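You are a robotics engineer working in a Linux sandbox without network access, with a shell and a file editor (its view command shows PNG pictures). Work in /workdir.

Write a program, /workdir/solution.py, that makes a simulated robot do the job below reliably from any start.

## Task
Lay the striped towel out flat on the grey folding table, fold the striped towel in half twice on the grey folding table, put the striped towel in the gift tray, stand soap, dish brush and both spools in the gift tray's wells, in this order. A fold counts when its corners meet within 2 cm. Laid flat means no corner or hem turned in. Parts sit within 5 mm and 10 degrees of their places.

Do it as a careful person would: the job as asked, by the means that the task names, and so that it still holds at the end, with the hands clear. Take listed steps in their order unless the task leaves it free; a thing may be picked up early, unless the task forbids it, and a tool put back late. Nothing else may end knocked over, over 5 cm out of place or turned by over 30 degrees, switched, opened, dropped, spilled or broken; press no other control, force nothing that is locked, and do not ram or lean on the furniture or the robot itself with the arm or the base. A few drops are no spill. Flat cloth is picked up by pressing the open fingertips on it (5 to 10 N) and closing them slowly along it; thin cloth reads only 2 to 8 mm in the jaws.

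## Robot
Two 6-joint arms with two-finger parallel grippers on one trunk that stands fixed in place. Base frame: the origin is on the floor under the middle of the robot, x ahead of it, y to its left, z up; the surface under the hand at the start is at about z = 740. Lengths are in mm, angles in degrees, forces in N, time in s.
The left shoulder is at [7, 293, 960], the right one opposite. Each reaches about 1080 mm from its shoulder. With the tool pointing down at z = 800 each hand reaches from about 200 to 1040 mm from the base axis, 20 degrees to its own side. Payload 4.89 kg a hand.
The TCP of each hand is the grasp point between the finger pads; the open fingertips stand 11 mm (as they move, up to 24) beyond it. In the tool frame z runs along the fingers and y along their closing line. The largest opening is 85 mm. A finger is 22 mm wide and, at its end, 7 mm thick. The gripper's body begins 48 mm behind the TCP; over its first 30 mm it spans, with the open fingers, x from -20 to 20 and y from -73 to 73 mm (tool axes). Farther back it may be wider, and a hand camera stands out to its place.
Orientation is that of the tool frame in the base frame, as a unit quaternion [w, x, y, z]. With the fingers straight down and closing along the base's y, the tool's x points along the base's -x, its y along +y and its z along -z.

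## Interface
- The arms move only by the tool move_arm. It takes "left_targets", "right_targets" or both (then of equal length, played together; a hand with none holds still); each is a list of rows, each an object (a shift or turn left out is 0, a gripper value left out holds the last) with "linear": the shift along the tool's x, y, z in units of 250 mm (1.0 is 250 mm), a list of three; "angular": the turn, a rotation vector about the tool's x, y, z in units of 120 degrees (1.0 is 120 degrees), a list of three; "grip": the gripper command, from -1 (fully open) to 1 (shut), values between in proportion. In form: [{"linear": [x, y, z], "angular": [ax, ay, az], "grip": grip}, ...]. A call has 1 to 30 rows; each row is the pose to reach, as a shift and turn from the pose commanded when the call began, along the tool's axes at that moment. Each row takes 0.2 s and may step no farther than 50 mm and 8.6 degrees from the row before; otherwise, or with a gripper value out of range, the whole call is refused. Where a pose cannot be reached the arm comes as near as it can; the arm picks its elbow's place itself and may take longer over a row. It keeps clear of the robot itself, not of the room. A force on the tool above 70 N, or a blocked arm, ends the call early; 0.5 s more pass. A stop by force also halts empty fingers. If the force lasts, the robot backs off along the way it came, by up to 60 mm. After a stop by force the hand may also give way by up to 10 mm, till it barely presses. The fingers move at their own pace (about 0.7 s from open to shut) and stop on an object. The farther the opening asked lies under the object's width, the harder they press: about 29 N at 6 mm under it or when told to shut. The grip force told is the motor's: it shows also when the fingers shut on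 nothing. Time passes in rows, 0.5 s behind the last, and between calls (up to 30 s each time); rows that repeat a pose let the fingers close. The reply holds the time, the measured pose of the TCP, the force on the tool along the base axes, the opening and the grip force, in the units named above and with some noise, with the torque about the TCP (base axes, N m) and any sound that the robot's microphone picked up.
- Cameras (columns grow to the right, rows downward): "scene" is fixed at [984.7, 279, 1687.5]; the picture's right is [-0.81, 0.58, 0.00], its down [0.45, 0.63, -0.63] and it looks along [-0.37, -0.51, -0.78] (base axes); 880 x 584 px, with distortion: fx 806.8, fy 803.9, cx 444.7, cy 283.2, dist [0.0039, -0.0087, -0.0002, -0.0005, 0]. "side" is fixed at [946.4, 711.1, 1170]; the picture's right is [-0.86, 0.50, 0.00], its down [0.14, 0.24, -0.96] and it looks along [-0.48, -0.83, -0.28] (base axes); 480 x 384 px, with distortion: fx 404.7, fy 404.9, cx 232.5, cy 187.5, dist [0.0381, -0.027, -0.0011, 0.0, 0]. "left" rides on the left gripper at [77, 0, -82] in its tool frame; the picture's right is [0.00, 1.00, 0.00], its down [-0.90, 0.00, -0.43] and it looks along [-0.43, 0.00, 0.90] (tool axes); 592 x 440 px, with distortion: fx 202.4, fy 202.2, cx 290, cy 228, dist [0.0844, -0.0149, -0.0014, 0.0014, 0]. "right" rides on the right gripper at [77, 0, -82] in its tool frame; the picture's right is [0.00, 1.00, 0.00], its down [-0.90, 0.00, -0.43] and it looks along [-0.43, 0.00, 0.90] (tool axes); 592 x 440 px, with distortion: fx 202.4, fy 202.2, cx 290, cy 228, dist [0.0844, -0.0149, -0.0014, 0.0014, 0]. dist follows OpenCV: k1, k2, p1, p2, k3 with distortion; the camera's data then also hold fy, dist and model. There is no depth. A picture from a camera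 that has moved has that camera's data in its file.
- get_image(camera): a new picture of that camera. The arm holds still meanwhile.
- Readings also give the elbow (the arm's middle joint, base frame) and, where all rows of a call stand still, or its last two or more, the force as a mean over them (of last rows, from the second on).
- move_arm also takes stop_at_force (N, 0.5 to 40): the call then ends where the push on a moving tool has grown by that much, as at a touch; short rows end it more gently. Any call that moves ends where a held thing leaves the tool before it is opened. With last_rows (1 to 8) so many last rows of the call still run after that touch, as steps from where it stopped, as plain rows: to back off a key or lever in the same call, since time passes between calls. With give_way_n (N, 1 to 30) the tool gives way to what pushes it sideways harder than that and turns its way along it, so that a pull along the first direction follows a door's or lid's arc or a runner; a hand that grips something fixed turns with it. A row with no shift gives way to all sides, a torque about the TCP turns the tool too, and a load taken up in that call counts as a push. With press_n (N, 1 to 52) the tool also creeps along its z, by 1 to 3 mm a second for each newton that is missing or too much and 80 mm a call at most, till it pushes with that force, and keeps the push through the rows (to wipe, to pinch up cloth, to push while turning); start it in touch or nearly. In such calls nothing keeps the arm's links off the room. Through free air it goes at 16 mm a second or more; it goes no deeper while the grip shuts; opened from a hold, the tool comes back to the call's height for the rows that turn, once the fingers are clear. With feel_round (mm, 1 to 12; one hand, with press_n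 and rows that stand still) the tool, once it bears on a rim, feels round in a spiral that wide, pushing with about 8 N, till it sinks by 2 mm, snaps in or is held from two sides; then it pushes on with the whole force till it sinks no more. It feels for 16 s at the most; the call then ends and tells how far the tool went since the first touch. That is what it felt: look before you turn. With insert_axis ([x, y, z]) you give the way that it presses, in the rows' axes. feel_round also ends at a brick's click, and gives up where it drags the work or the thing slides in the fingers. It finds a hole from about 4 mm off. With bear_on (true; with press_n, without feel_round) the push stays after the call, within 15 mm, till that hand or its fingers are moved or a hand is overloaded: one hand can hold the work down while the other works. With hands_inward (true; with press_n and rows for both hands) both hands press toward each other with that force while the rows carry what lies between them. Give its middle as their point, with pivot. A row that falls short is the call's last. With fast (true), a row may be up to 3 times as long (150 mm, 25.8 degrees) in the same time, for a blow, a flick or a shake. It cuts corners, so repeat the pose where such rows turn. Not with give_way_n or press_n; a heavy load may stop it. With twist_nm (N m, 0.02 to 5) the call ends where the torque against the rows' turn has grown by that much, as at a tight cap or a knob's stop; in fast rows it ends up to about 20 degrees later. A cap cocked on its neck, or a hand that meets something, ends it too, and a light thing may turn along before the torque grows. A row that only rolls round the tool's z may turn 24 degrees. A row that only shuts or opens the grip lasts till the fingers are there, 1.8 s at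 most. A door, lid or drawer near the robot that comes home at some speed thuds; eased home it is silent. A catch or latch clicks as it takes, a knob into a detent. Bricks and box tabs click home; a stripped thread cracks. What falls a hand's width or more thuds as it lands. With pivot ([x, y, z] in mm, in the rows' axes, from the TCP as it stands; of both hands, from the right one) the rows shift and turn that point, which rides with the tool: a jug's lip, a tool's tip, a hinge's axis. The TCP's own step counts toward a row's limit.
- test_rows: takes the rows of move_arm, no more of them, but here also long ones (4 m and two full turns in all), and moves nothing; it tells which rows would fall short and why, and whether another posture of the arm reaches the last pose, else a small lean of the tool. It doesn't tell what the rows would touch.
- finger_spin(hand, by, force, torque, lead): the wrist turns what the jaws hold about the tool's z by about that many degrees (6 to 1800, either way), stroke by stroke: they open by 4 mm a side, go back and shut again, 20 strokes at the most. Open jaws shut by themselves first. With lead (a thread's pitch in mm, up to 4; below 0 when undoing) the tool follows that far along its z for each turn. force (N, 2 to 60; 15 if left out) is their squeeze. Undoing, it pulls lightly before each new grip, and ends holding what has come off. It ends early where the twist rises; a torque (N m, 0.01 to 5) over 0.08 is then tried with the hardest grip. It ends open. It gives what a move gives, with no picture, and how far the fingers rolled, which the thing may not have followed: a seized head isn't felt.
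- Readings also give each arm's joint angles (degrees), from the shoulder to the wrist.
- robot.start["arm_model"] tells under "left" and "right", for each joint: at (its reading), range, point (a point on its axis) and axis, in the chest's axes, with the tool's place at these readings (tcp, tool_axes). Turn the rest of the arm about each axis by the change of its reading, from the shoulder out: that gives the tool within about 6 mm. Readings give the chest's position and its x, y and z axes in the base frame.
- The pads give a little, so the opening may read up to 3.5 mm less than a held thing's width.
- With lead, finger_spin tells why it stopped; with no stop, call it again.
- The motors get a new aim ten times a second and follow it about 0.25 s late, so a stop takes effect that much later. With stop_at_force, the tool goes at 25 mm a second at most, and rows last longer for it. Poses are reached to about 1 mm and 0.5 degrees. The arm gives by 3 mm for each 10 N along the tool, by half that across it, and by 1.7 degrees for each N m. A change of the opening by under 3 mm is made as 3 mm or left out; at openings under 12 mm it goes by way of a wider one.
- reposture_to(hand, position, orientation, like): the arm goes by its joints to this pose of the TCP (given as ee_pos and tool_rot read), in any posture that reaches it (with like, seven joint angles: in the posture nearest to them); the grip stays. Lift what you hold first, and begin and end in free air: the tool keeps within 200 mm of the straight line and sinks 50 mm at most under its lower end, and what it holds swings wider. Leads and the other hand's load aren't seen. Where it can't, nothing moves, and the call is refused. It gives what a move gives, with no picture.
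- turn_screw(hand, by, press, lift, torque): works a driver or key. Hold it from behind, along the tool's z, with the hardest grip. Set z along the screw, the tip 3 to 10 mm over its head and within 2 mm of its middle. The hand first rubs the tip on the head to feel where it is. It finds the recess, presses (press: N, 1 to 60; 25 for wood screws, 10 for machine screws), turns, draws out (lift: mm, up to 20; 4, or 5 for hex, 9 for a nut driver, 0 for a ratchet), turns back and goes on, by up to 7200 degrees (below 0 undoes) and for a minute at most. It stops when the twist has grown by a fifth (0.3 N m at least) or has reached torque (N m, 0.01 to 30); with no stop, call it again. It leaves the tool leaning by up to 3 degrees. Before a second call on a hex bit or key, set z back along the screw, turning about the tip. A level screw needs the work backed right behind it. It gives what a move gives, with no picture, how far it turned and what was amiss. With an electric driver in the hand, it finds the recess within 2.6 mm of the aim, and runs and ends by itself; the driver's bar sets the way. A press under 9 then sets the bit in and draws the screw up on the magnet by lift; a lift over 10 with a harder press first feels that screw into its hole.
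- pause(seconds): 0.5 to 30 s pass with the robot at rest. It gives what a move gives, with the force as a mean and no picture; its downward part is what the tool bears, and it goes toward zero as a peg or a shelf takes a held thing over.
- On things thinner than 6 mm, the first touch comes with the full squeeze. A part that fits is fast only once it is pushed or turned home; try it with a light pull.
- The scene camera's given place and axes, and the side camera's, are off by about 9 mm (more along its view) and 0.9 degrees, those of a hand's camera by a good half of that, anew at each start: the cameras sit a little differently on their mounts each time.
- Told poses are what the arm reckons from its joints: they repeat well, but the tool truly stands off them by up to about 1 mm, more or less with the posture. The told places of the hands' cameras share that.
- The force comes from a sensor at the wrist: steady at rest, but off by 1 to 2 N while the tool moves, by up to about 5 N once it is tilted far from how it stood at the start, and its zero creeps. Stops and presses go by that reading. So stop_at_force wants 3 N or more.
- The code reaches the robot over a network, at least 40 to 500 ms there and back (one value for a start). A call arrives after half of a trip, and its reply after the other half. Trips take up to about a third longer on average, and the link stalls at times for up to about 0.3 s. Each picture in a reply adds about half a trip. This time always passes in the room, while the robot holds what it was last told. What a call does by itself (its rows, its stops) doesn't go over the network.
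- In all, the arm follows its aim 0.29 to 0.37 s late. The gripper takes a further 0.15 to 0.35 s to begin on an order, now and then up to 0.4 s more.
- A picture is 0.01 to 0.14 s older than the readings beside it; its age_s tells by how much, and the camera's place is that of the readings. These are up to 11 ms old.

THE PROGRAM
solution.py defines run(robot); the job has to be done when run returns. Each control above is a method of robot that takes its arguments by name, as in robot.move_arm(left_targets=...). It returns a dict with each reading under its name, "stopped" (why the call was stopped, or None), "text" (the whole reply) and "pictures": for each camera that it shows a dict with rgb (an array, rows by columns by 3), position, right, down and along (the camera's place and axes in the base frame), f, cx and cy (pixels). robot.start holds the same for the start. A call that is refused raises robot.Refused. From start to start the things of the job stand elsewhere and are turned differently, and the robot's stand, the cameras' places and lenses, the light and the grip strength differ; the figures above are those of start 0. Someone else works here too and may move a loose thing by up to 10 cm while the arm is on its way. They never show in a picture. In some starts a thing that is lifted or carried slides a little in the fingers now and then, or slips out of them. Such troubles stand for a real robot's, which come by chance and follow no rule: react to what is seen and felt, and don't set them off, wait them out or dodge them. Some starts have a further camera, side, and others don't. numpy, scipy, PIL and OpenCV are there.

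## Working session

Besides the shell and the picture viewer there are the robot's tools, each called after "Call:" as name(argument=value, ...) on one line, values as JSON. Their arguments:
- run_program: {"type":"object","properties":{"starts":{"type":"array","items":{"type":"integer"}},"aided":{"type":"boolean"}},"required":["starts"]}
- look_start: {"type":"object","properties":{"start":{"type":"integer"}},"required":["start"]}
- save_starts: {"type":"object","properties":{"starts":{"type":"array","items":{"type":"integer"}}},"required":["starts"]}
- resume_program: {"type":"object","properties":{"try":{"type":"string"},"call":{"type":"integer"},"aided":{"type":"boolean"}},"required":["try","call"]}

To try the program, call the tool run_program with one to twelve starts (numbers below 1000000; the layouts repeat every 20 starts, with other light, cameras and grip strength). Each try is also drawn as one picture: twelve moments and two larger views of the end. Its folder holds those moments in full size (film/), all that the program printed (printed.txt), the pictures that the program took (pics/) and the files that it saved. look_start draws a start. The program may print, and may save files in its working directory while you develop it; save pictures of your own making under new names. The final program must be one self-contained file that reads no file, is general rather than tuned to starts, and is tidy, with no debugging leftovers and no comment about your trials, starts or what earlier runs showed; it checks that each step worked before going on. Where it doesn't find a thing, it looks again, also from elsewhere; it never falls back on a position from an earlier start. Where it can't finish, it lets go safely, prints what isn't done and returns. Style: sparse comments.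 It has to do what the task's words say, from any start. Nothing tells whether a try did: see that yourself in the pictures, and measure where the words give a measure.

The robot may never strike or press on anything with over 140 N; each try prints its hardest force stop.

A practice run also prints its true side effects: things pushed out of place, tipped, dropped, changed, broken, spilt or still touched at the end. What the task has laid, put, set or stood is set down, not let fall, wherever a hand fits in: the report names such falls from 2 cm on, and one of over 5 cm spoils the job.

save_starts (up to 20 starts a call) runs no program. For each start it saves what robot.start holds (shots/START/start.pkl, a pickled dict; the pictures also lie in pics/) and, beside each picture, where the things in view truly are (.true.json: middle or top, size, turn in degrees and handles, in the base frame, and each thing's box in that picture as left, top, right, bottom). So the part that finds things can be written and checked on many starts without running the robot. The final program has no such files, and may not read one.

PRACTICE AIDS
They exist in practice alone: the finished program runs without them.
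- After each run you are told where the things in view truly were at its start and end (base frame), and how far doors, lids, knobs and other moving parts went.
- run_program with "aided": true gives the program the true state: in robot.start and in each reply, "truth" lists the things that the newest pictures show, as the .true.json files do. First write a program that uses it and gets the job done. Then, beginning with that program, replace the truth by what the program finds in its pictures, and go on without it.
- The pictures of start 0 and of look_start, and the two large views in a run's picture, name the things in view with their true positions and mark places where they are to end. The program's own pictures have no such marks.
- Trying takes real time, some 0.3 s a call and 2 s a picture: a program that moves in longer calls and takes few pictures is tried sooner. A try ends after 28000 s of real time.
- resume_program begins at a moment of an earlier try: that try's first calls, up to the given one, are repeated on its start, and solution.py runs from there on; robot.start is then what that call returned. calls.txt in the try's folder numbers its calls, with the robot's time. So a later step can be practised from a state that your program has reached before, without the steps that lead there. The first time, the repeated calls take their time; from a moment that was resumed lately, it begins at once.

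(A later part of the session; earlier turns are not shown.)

```bash
cd /workdir && for r in 043 044 045; do grep -hE "^(FLAT|F2|F1 du)" runs/${r}_*/printed.txt | cut -c1-110 | sed 's/ w .*//' | paste - - - | sed 's/F1 du.*top longer/dv/; s/ z \[.*\] top [0-9.]*\t/ /' | cut -c1-170; done | head -50; for r in 046 047 048 049 050 051; do echo == $r; cat runs/${r}_*/printed.txt | cut -c1-110 | tail -8; done | head -60
```

```text
FLAT 278	FLAT 520	FLAT 311
FLAT 540	FLAT 418	FLAT 176
FLAT 763	FLAT 182	FLAT 665
FLAT 282		
FLAT 287	F2 size [197.2 112.4] ang 94 true [[-16,4,1],[-6,-15,1],[1,-7,5],[-3,-6,5]] hem -5.5/0.91 -5.5/0.96 max 22	FLAT 164
F2 size [195.  115.6] ang 91 true [[7,-22,1],[5,-12,3],[-5,3,1],[-5,-9,11]] hem -9.5/0.95 -9.5/0.96 max 27	FLAT 209	F2 size [222.6 196.1] ang 92 true [[-107,9,1],[-1,-81,
FLAT 154	F2 size [147.2 121.1] ang 108 true [[-50,-112,2],[-46,-110,1],[-2,-7,1],[1,-16,10]] hem -15.0/0.55 -12.5/0.47 	FLAT 695
FLAT 262	FLAT 174	FLAT 432
F2 size [193.3 117.4] ang 88 true [[-1,-9,18],[-8,-1,3],[3,-2,1],[4,-16,2]] hem -7.0/0.90 -6.5/0.93 max 19	FLAT 206	FLAT 171
F2 size [194.3 115.2] ang 89 true [[-3,-10,1],[-8,3,1],[-7,3,3],[0,-11,13]] hem -9.5/0.92 -9.5/0.97 max 20		
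F2        [[-2,4,0],[4,1,0],[6,-3,3],[-8,-3,12]] xy 15 3d 17 top 16		
== 046
pinched   [[30,0,-1],[30,0,0],[-28,2,0],[-32,1,0]]  top 30 w 5.9 3.7
hanging   [[-16,1,6],[-10,-2,5],[10,0,0],[16,2,16]] xy 32 3d 34 top 167 w 4.0 3.7
laid      [[-6,2,0],[1,0,0],[8,-2,2],[-4,0,11]] xy 14 3d 15 top 37 w 4.0 3.7
F2        [[-6,2,0],[1,0,0],[9,-2,1],[-4,0,11]] xy 15 3d 17 top 17 w 49.9 50.5
real 114
== 047
    lab.fold2(66, 10, 0, 1, inset=70, far=185)
    ~~~~~~~~~^^^^^^^^^^^^^^^^^^^^^^^^^^^^^^^^^
  File "solution.py", line 1503, in fold2
    rig.travel(**{h: moved(p, 50 * Z, opening) for h, p in hold.items()})
    ~~~~~~~~~~^^^^^^^^^^^^^^^^^^^^^^^^^^^^^^^^^^^^^^^^^^^^^^^^^^^^^^^^^^^
  File "solution.py", line 256, in travel
    raise Trouble("no clear way for the hands")
<run_path>.Trouble: no clear way for the hands
== 048
    lab.fold2(66, 10, 0, 1, inset=75, far=182, splay=7)
    ~~~~~~~~~^^^^^^^^^^^^^^^^^^^^^^^^^^^^^^^^^^^^^^^^^^
  File "solution.py", line 1504, in fold2
    rig.travel(**{h: moved(p, 50 * Z, opening) for h, p in hold.items()})
    ~~~~~~~~~~^^^^^^^^^^^^^^^^^^^^^^^^^^^^^^^^^^^^^^^^^^^^^^^^^^^^^^^^^^^
  File "solution.py", line 256, in travel
    raise Trouble("no clear way for the hands")
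<run_path>.Trouble: no clear way for the hands
== 049
pinched   [[27,-7,0],[27,-6,0],[-32,-5,0],[-35,-5,1]]  top 35 w 8.4 8.1
hanging   [[-10,18,26],[-33,-27,0],[-5,-19,0],[47,28,41]] xy 97 3d 105 top 170 w 7.8 3.7
laid      [[-28,35,0],[4,-44,2],[50,-29,7],[-24,38,1]] xy 101 3d 101 top 41 w 2.5 3.7
F2        [[-28,35,0],[3,-44,2],[49,-29,7],[-25,39,1]] xy 100 3d 101 top 33 w 50.5 50.5
real 100
== 050
dart w2.5 [[19.0, -6.0, 0.0], [-14.0, -7.0, 0.0]] after [[7.0, -1.0, 0.0], [-5.0, -2.0, 1.0]] top 12.0
F1 du [-1.  0.] top longer [ 7. -8.] z [6. 8.] [2. 0.] top 11.0
pinched   [[30,1,0],[31,1,0],[-28,-1,0],[-30,0,-1]]  top 29 w 6.5 4.7
hanging   [[-16,3,4],[-12,-1,3],[12,-1,0],[15,-1,16]] xy 31 3d 33 top 165 w 5.9 4.3
laid      [[-5,4,0],[4,0,0],[9,-2,1],[-7,-2,12]] xy 16 3d 19 top 40 w 5.6 3.7
F2        [[-5,4,0],[4,0,0],[9,-2,1],[-7,-2,12]] xy 16 3d 19 top 23 w 49.6 49.6
real 184
== 051
VARIANT 0
FLAT 201 4 (3.5, 3.5) (66, 10)
F1 du [ 5. -1.] top longer [-9.  6.] z [7. 2.] [2. 0.] top 12.0
F2 [[-18,-2,0],[-12,-9,1],[8,13,6],[22,-1,0]] max 41 top 779 w 50.0 85.3
VARIANT 8
FLAT 629 4 (4.5, 1.5) (66, 10)
F1 du [12.  6.] top longer [ 7. -5.] z [0. 7.] [2. 0.] top 15.0
F2 [[13,-5,0],[0,3,15],[-7,7,0],[-6,-5,1]] max 23 top 763 w 50.3 85.3
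```

```bash
cd /workdir; ls; wc src/*.py; cat src/10_base.py src/20_rig.py src/30_camera.py
```

```text
__pycache__
dev
pics
runs
shots
solution.py
src
src_bak_042
src_bak_063
src_bak_068
start0
view
   59   160  1222 src/10_base.py
  239  1533 12106 src/20_rig.py
   83   605  4392 src/30_camera.py
   78   542  4345 src/40_tray.py
  235  1812 14238 src/50_towel.py
  124  1039  7864 src/55_parts.py
  579  4720 36619 src/60_job.py
  161  1262 10119 src/70_wells.py
   22    88   837 src/80_run.py
 1580 11761 91742 total
"""Flatten and fold the striped towel, lay it in the gift tray and stand the four parts in the wells."""
from contextlib import suppress
from functools import cached_property
from itertools import combinations, permutations, product

import cv2
import numpy as np
from scipy import ndimage
from scipy.optimize import least_squares
from scipy.spatial.transform import Rotation

HANDS = ("left", "right")
SIDE = {"left": 1, "right": -1}
X, Y, Z = np.eye(3)
TABLE = 740.0


class Trouble(Exception):
    pass


def vec(*values):
    return np.array(values, float)


def unit(v):
    return np.asarray(v, float) / (np.linalg.norm(v) + 1e-12)


def length(v):
    return float(np.linalg.norm(v))


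def at_height(p, z):
    return vec(p[0], p[1], z)


def heading(deg):
    return vec(np.cos(np.radians(deg)), np.sin(np.radians(deg)))


def bearing(v):
    return float(np.degrees(np.arctan2(v[1], v[0])))


def wrap(deg):
    return (deg + 180) % 360 - 180


def turn(axis, deg):
    x, y, z = unit(axis)
    K = np.array([[0, -z, y], [z, 0, -x], [-y, x, 0]])
    return np.eye(3) + np.sin(np.radians(deg)) * K + (1 - np.cos(np.radians(deg))) * K @ K


def down(yaw=0.0):
    return turn(Z, yaw) @ np.diag([-1.0, 1.0, -1.0])


def pose(p, yaw=0.0, lean=(0, 0), opening=np.nan):
    """TCP, yaw, the way and angle by which the wrist leans off the vertical, and the opening (nan keeps it)."""
    return vec(*p, yaw, lean[0], lean[1], opening)


def moved(base, by=(0, 0, 0), opening=np.nan):
    return vec(*(base[:3] + by), *base[3:6], opening)


def axes_of(p):
    return turn((-p[5], p[4], 0), np.hypot(p[4], p[5])) @ down(p[3])


def tip_reach(opening):
    """How far the fingertips stand beyond the TCP."""
    return np.sqrt(57 ** 2 - (opening / 2 - 5) ** 2) - 32.3


def tipped(tip, yaw, lean):
    """The pose that puts the shut fingertips at a point."""
    p = pose(tip, yaw, lean)
    return moved(p, -tip_reach(0) * axes_of(p)[:, 2])


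class Arm:
    JOINTS = [0, 1, 3, 4, 5, 6]

    def __init__(self, start, hand):
        model, chest, axes = start["arm_model"][hand], np.array(start["chest position"]), np.array(start["chest axes"])
        self.zero = np.array(model["at"])[self.JOINTS]
        self.range = np.array(model["range"])[self.JOINTS]
        self.point = chest + np.array(model["point"])[self.JOINTS] @ axes
        self.axis = np.array([unit(a) for a in np.array(model["axis"])[self.JOINTS] @ axes])
        self.tcp = chest + np.array(model["tcp"]) @ axes
        self.tool = (np.array(model["tool_axes"]) @ axes).T

    def forward(self, q):
        R, t, points, axes = np.eye(3), np.zeros(3), [], []
        for p, a, angle in zip(self.point, self.axis, q - self.zero):
            points.append(R @ p + t)
            axes.append(R @ a)
            S = turn(a, angle)
            R, t = R @ S, R @ (p - S @ p) + t
        return R @ self.tcp + t, R @ self.tool, np.array(points), np.array(axes)

    def solve(self, target, q):
        R = axes_of(target)
        for _ in range(25):
            tcp, tool, points, axes = self.forward(q)
            error = np.r_[target[:3] - tcp, 200 * Rotation.from_matrix(R @ tool.T).as_rotvec()]
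            if length(error) < 1:
                inside = np.all((q > self.range[:, 0] + 3) & (q < self.range[:, 1] - 3))
                return q if inside and q[2] > 17 and abs(np.sin(np.radians(q[4]))) > 0.25 else None
            J = np.r_[np.cross(axes, tcp - points).T, 200 * axes.T]
            step = np.degrees(np.linalg.solve(J.T @ J + 20 * np.eye(6), J.T @ error))
            q = q + step * min(1, 23 / np.abs(step).max())

    def spheres(self, q, opening):
        """Spheres (x, y, z, radius) round the arm and hand; the last eight are the fingertips."""
        tcp, tool, (_, shoulder, elbow, wrist1, wrist2, _), _ = self.forward(q)
        out, head, tip = unit(wrist1 - wrist2), tcp - 242 * tool[:, 2], tip_reach(opening)
        links = [(shoulder, elbow - 131 * out, 62), (elbow - 131 * out, elbow + 15 * out, 62), (elbow, wrist1, 48),
                 (wrist1 + 15 * out, wrist2, 46), (wrist2 - 20 * unit(head - wrist2), head, 46)]
        hand = [((0, 0, -265), (0, 0, -100), 44), ((40, 0, -105), (80, 0, -90), 27), ((-45, 0, -105), (-45, 0, -65), 27)]
        hand += [((0, s * 35, -70), (0, s * (opening / 2 + 14), -35), 19) for s in (-1, 1)]
        hand += [((0, s * (opening / 2 + 4), tip - 32), (0, s * (opening / 2 + 1), tip - 10), 11) for s in (-1, 1)]
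        links += [(tcp + tool @ a, tcp + tool @ b, r) for a, b, r in hand]
        return np.vstack([np.c_[np.linspace(a, b, n), np.full(n, r)] for a, b, r in links
                          for n in [2 + int(length(b - a) / r / 0.7)]])


def gap(a, b):
    return (np.linalg.norm(a[:, None, :3] - b[None, :, :3], axis=2) - a[:, None, 3] - b[None, :, 3]).min()


def interpolate(start, legs, pace, angle):
    """Rows of poses along straight legs; each leg maps hands to poses."""
    rows, now = [], dict(start)
    for leg in legs:
        goal = {h: np.where(np.isnan(leg[h]), now[h], leg[h]) if h in leg else now[h] for h in HANDS}
        steps = max(max(length(d[:3]) / pace, length(d[3:6]) / angle) for d in (goal[h] - now[h] for h in HANDS))
        n = max(1, int(np.ceil(steps - 1e-3)))
        rows += [{h: np.r_[now[h][:6] + i / n * (goal[h] - now[h])[:6], goal[h][6]] for h in HANDS} for i in range(1, n + 1)]
        now = goal
    return rows


class Rig:
    """Moves the hands by absolute poses, plans clear ways and takes pictures."""

    HOME = {"left": pose((400, 420, 1020)), "right": pose((400, -330, 1020))}

    def __init__(self, robot):
        self.robot, self.state = robot, robot.start
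        self.arms = {h: Arm(robot.start, h) for h in HANDS}
        self.mounts = {h: np.zeros(6) for h in HANDS}
        self.aim, self.sunk = {}, {h: 0.0 for h in HANDS}
        for h in HANDS:
            self.aim[h] = pose((0, 0, 0), opening=self.width(h) if self.width(h) > 12 else 0)
            self.sync(h)
        self.back = np.inf
        self.wall = min((s[:, 1] - s[:, 3]).min() for s in [self.arms["right"].spheres(self.joints("right"), 85)]) - 20

    def at(self, hand):
        return np.array(self.state[hand + "_ee_pos"], float)

    def axes(self, hand):
        return Rotation.from_quat(np.roll(self.state[hand + "_tool_rot"], -1)).as_matrix()

    def width(self, hand):
        return self.state[hand + "_gripper_width"]

    def force(self, hand):
        return np.array(self.state[hand + "_force"], float)

    def load(self, hand):
        """The force on the fingertips and the torque about their middle, in N and N mm."""
        tips = tip_reach(self.width(hand)) * self.axes(hand)[:, 2]
        return np.r_[self.force(hand), 1000 * np.array(self.state[hand + "_wrist_torque"]) - np.cross(tips, self.force(hand))]

    def joints(self, hand):
        return np.array(self.state[hand + "_joint angles"], float)[Arm.JOINTS]

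    def commanded(self, hand):
        return self.at(hand) + self.sunk[hand] * self.axes(hand)[:, 2]

    def sync(self, hand):
        R, old = self.axes(hand), self.aim[hand]
        lean = -unit(R[:2, 2]) * np.degrees(np.arccos(np.clip(-R[2, 2], -1, 1)))
        yaw = bearing((turn((lean[1], -lean[0], 0), length(lean)) @ R)[:, 1]) - 90
        self.aim[hand] = pose(self.commanded(hand), old[3] + wrap(yaw - old[3]), lean, old[6])

    def move(self, *legs, pace=45.0, hold=0, **options):
        """Runs the legs; returns why the robot stopped early, if it did."""
        hands = [h for h in HANDS if any(h in leg for leg in legs)]
        rows = interpolate(self.aim, legs, pace, 7.5)
        rows += rows[-1:] * hold
        for chunk in np.array_split(rows, -(-len(rows) // 30)):
            targets = {}
            for h in hands:
                p, R = self.commanded(h), self.axes(h)
                targets[h + "_targets"] = [
                    {"linear": (R.T @ (row[h][:3] - p) / 250).tolist(),
                     "angular": (np.degrees(Rotation.from_matrix(R.T @ axes_of(row[h])).as_rotvec()) / 120).tolist(),
                     "grip": float(np.clip(1 - row[h][6] / 42.5, -1, 1))} for row in chunk]
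            self.state = self.robot.move_arm(**targets, **options)
            stopped = self.state["stopped"]
            for h in hands:
                slack = 18 if self.sunk[h] else 8
                self.aim[h], self.sunk[h] = chunk[-1][h], 0.3 * options.get("press_n", 0)
                off = length(self.at(h) - self.aim[h][:3]) > slack or np.trace(self.axes(h).T @ axes_of(self.aim[h])) < 2.995
                if off or stopped or "press_n" in options:
                    self.sync(h)
                if off and not stopped and "press_n" not in options:
                    stopped = "fell short"
            if stopped:
                return stopped

    def must(self, *legs, **options):
        stopped = self.move(*legs, **options)
        if stopped:
            raise Trouble(f"a move ended early ({stopped})")

    def grip(self, **openings):
        self.move({h: moved(self.aim[h], opening=w) for h, w in openings.items()})

    def clearance(self, *legs, things=None, enough=-np.inf, skip=0):
        """The least room along the legs, leaving out the first `skip` of them; -inf if out of reach."""
        q, now, least = {h: self.joints(h) for h in HANDS}, self.aim, np.inf
        bodies = {h: self.arms[h].spheres(q[h], now[h][6]) for h in HANDS}
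        for k, leg in enumerate(legs):
            rows = interpolate(now, [leg], *((250, 50) if k < skip else (50, 16)))
            for row in rows:
                for h in leg:
                    q[h] = self.arms[h].solve(row[h], q[h])
                    if q[h] is None:
                        return -np.inf
                    if k >= skip or row is rows[-1]:
                        bodies[h] = self.arms[h].spheres(q[h], row[h][6])
                if k >= skip or (row is rows[-1] and k == skip - 1):
                    both = np.vstack([bodies[h] for h in leg])
                    least = min(least, gap(*bodies.values()), (both[:, 1] - both[:, 3]).min() - self.wall, self.back - (both[:, 0] + both[:, 3]).max(),
                                *((bodies[h][:-8, 2] - bodies[h][:-8, 3]).min() - TABLE + 8 for h in leg),
                                np.inf if things is None else gap(both, things) + 8)
                    if least < enough:
                        return least
            now = rows[-1]
        return least

    def travel(self, floor=TABLE + 130, **goals):
        """Takes hands to poses by a way that is clear, over the height `floor`; the other hand makes room if need be."""
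        def raised(p, back=0):
            return moved(p, vec(-back, 0, max(0, floor - p[2])))

        ends = {h: np.r_[raised(p)[:6], p[6]] for h, p in goals.items()}
        low = [h for h in HANDS if self.aim[h][2] < floor - 5]
        rises = [{h: raised(self.aim[h], back) for h in low} for back in (0, 50)]
        rises.append({**self.HOME, **rises[0]})
        singles = [{h: p} for h, p in ends.items()]
        away = {h: self.HOME[h] for h in HANDS if h not in goals}
        routes = [[ends], singles, singles[::-1], [{**away, **ends}], [away, ends], [self.HOME, ends],
                  *([{h: self.HOME[h]}, self.HOME, *order] for h in HANDS for order in (singles, singles[::-1]))]
        sink = {h: p for h, p in goals.items() if p[2] < floor}
        for rise, need, route in product(rises, (25, 8, 0), routes):
            legs = [leg for leg in (rise, *route, sink) if leg]
            if self.clearance(*legs, enough=need, skip=bool(rise)) >= need:
                return self.must(*legs)
        raise Trouble("no clear way for the hands")

    def retreat(self):
        """Lifts both hands and takes them home, by the joints if no straight way is clear."""
        try:
            self.travel(**self.HOME)
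        except Trouble:
            for h in sorted(HANDS, key=lambda h: -self.at(h)[2]):
                self.move({h: moved(self.aim[h], Z * max(0, TABLE + 160 - self.aim[h][2]))})
                with suppress(self.robot.Refused):
                    self.state = self.robot.reposture_to(hand=h, position=self.HOME[h][:3].tolist(), orientation=[0.0, 0.0, 1.0, 0.0],
                                                         like=list(self.robot.start[h + "_joint angles"]))
                    self.aim[h][3], self.sunk[h] = 0, 0.0
                    self.sync(h)

    def view_pose(self, hand, target, distance, yaw=0.0, lean=(0, 0)):
        """A pose from which the target shows in the part of the picture that the fingers leave free."""
        R = axes_of(pose(target, yaw, lean))
        return pose(target - R @ (distance * unit((-0.15, 0, 1)) + vec(77, 0, -82)), yaw, lean, 85)

    def look(self, hand):
        return View(self.robot.get_image(camera=hand)["pictures"][hand], hand, self.mounts, self.width(hand))

    def look_at(self, target, options):
        """A view of the target by the first of the options (hand, distance, yaw, lean) that has room."""
        for hand, *how in options:
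            goal, other = self.view_pose(hand, target, *how), HANDS[hand == "left"]
            if self.clearance({hand: goal, other: self.HOME[other]}, skip=1) > 15:
                self.travel(**{hand: goal})
                return self.look(hand)


class View:
    """A hand camera's picture, with the pose corrected by the estimated error of its mount."""

    def __init__(self, picture, hand, mounts, opening=85.0):
        self.picture, self.hand, self.mounts = picture, hand, mounts
        self.rgb = np.asarray(picture["rgb"])
        self.K = np.array([[picture["f"], 0, picture["cx"]], [0, picture["fy"], picture["cy"]], [0, 0, 1]], float)
        self.dist = np.array(picture["dist"], float)
        self.log = np.log(self.rgb.astype(np.float32) + 8)
        self.free = np.zeros(self.rgb.shape[:2], np.uint8)
        self.free[2:-2, 2:-2] = 1
        inner, outer = 0.9 * opening - 22, 0.9 * opening + 62
        for s in (-1, 1):
            outline = [(inner, 0), (outer - 18, 0), (outer + 25, 55), (330, 130), (330, 230), (0, 230), (0, 95), (inner + 15, 95)]
            cv2.fillPoly(self.free, [np.int32([(picture["cx"] + s * u, picture["cy"] + 8 + v) for u, v in outline])], 0)

    @cached_property
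    def chroma(self):
        """Red and blue against green, measured from the grey of the table."""
        values = self.log[..., ::2] - self.log[..., 1:2]
        some = values[self.free > 0][::23]
        grey = np.median(some[some[:, 0] - some[:, 1] < np.percentile(some[:, 0] - some[:, 1], 15) + 0.22], axis=0)
        return values - grey

    def pose(self, error=None):
        error = self.mounts[self.hand] if error is None else error
        axes = np.array([self.picture[k] for k in ("right", "down", "along")], float).T
        return np.array(self.picture["position"], float) + axes @ error[:3], axes @ Rotation.from_rotvec(np.radians(error[3:])).as_matrix()

    def project(self, points, error=None):
        position, axes = self.pose(error)
        d = (np.asarray(points, float) - position) @ axes
        x, y = (d[..., i] / np.maximum(d[..., 2], 1e-3) for i in (0, 1))
        k1, k2, p1, p2, k3 = self.dist
        r2 = np.minimum(x * x + y * y, 4.5)
        s = 1 + r2 * (k1 + r2 * (k2 + r2 * k3))
        u, v = x * s + 2 * p1 * x * y + p2 * (r2 + 2 * x * x), y * s + p1 * (r2 + 2 * y * y) + 2 * p2 * x * y
        return np.stack([self.K[0, 2] + self.K[0, 0] * u, self.K[1, 2] + self.K[1, 1] * v], -1)

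    def sample(self, image, points):
        uv = np.clip(self.project(points), -9, 9999).astype(np.float32)
        values = cv2.remap(image, uv[..., 0], uv[..., 1], cv2.INTER_LINEAR)
        return values, cv2.remap(self.free, uv[..., 0], uv[..., 1], cv2.INTER_NEAREST) > 0


class Grid:
    """A level raster over the table: rows run along x, columns along y."""

    def __init__(self, centre, half, step):
        self.step = step
        self.origin = np.asarray(centre[:2], float) - half
        self.shape = tuple((2 * np.broadcast_to(half, 2) / step).astype(int) + 1)

    def xy(self, cells):
        return self.origin + self.step * np.asarray(cells, float)

    def cell(self, xy):
        return (np.asarray(xy, float)[..., :2] - self.origin) / self.step

    def points(self, z):
        xy = self.xy(np.moveaxis(np.indices(self.shape), 0, -1))
        return np.dstack([xy, np.full(self.shape, z)])


def find_edges(view, image, points, normals, reach):
    """Pixels near the given points where the image rises most steeply along the normals."""
    uv = view.project(points)
    way = view.project(points + normals) - uv
    offsets = np.linspace(-reach, reach, 33)
    offsets = np.r_[2 * offsets[0] - offsets[1], offsets, 2 * offsets[-1] - offsets[-2]]
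    values, seen = view.sample(image, points[:, None] + offsets[:, None] * normals[:, None])
    slope = (values[:, 2:] - values[:, :-2]) / (offsets[2] - offsets[0])
    slope = ndimage.gaussian_filter1d(slope, 1.5, axis=1, mode="nearest")
    best = (slope * np.exp(-0.5 * (offsets[1:-1] / reach) ** 2)).argmax(1).clip(1, 31)
    before, peak, after = (slope[np.arange(len(best)), best + i] for i in (-1, 0, 1))
    shift = offsets[best + 1] + (offsets[1] - offsets[0]) * np.clip((before - after) / np.minimum(before - 2 * peak + after, -1e-9) / 2, -1, 1)
    along = view.project(points + np.cross(normals, Z)) - uv
    across = along[:, ::-1] * (1, -1) / (np.linalg.norm(along, axis=1)[:, None] + 1e-9)
    steep = peak / (np.abs((way * across).sum(1)) + 1e-9)
    valid = seen.all(1) & (best > 1) & (best < 31)
    return view.project(points + shift[:, None] * normals), across, np.where(valid, steep, 0), seen.all(1)
```

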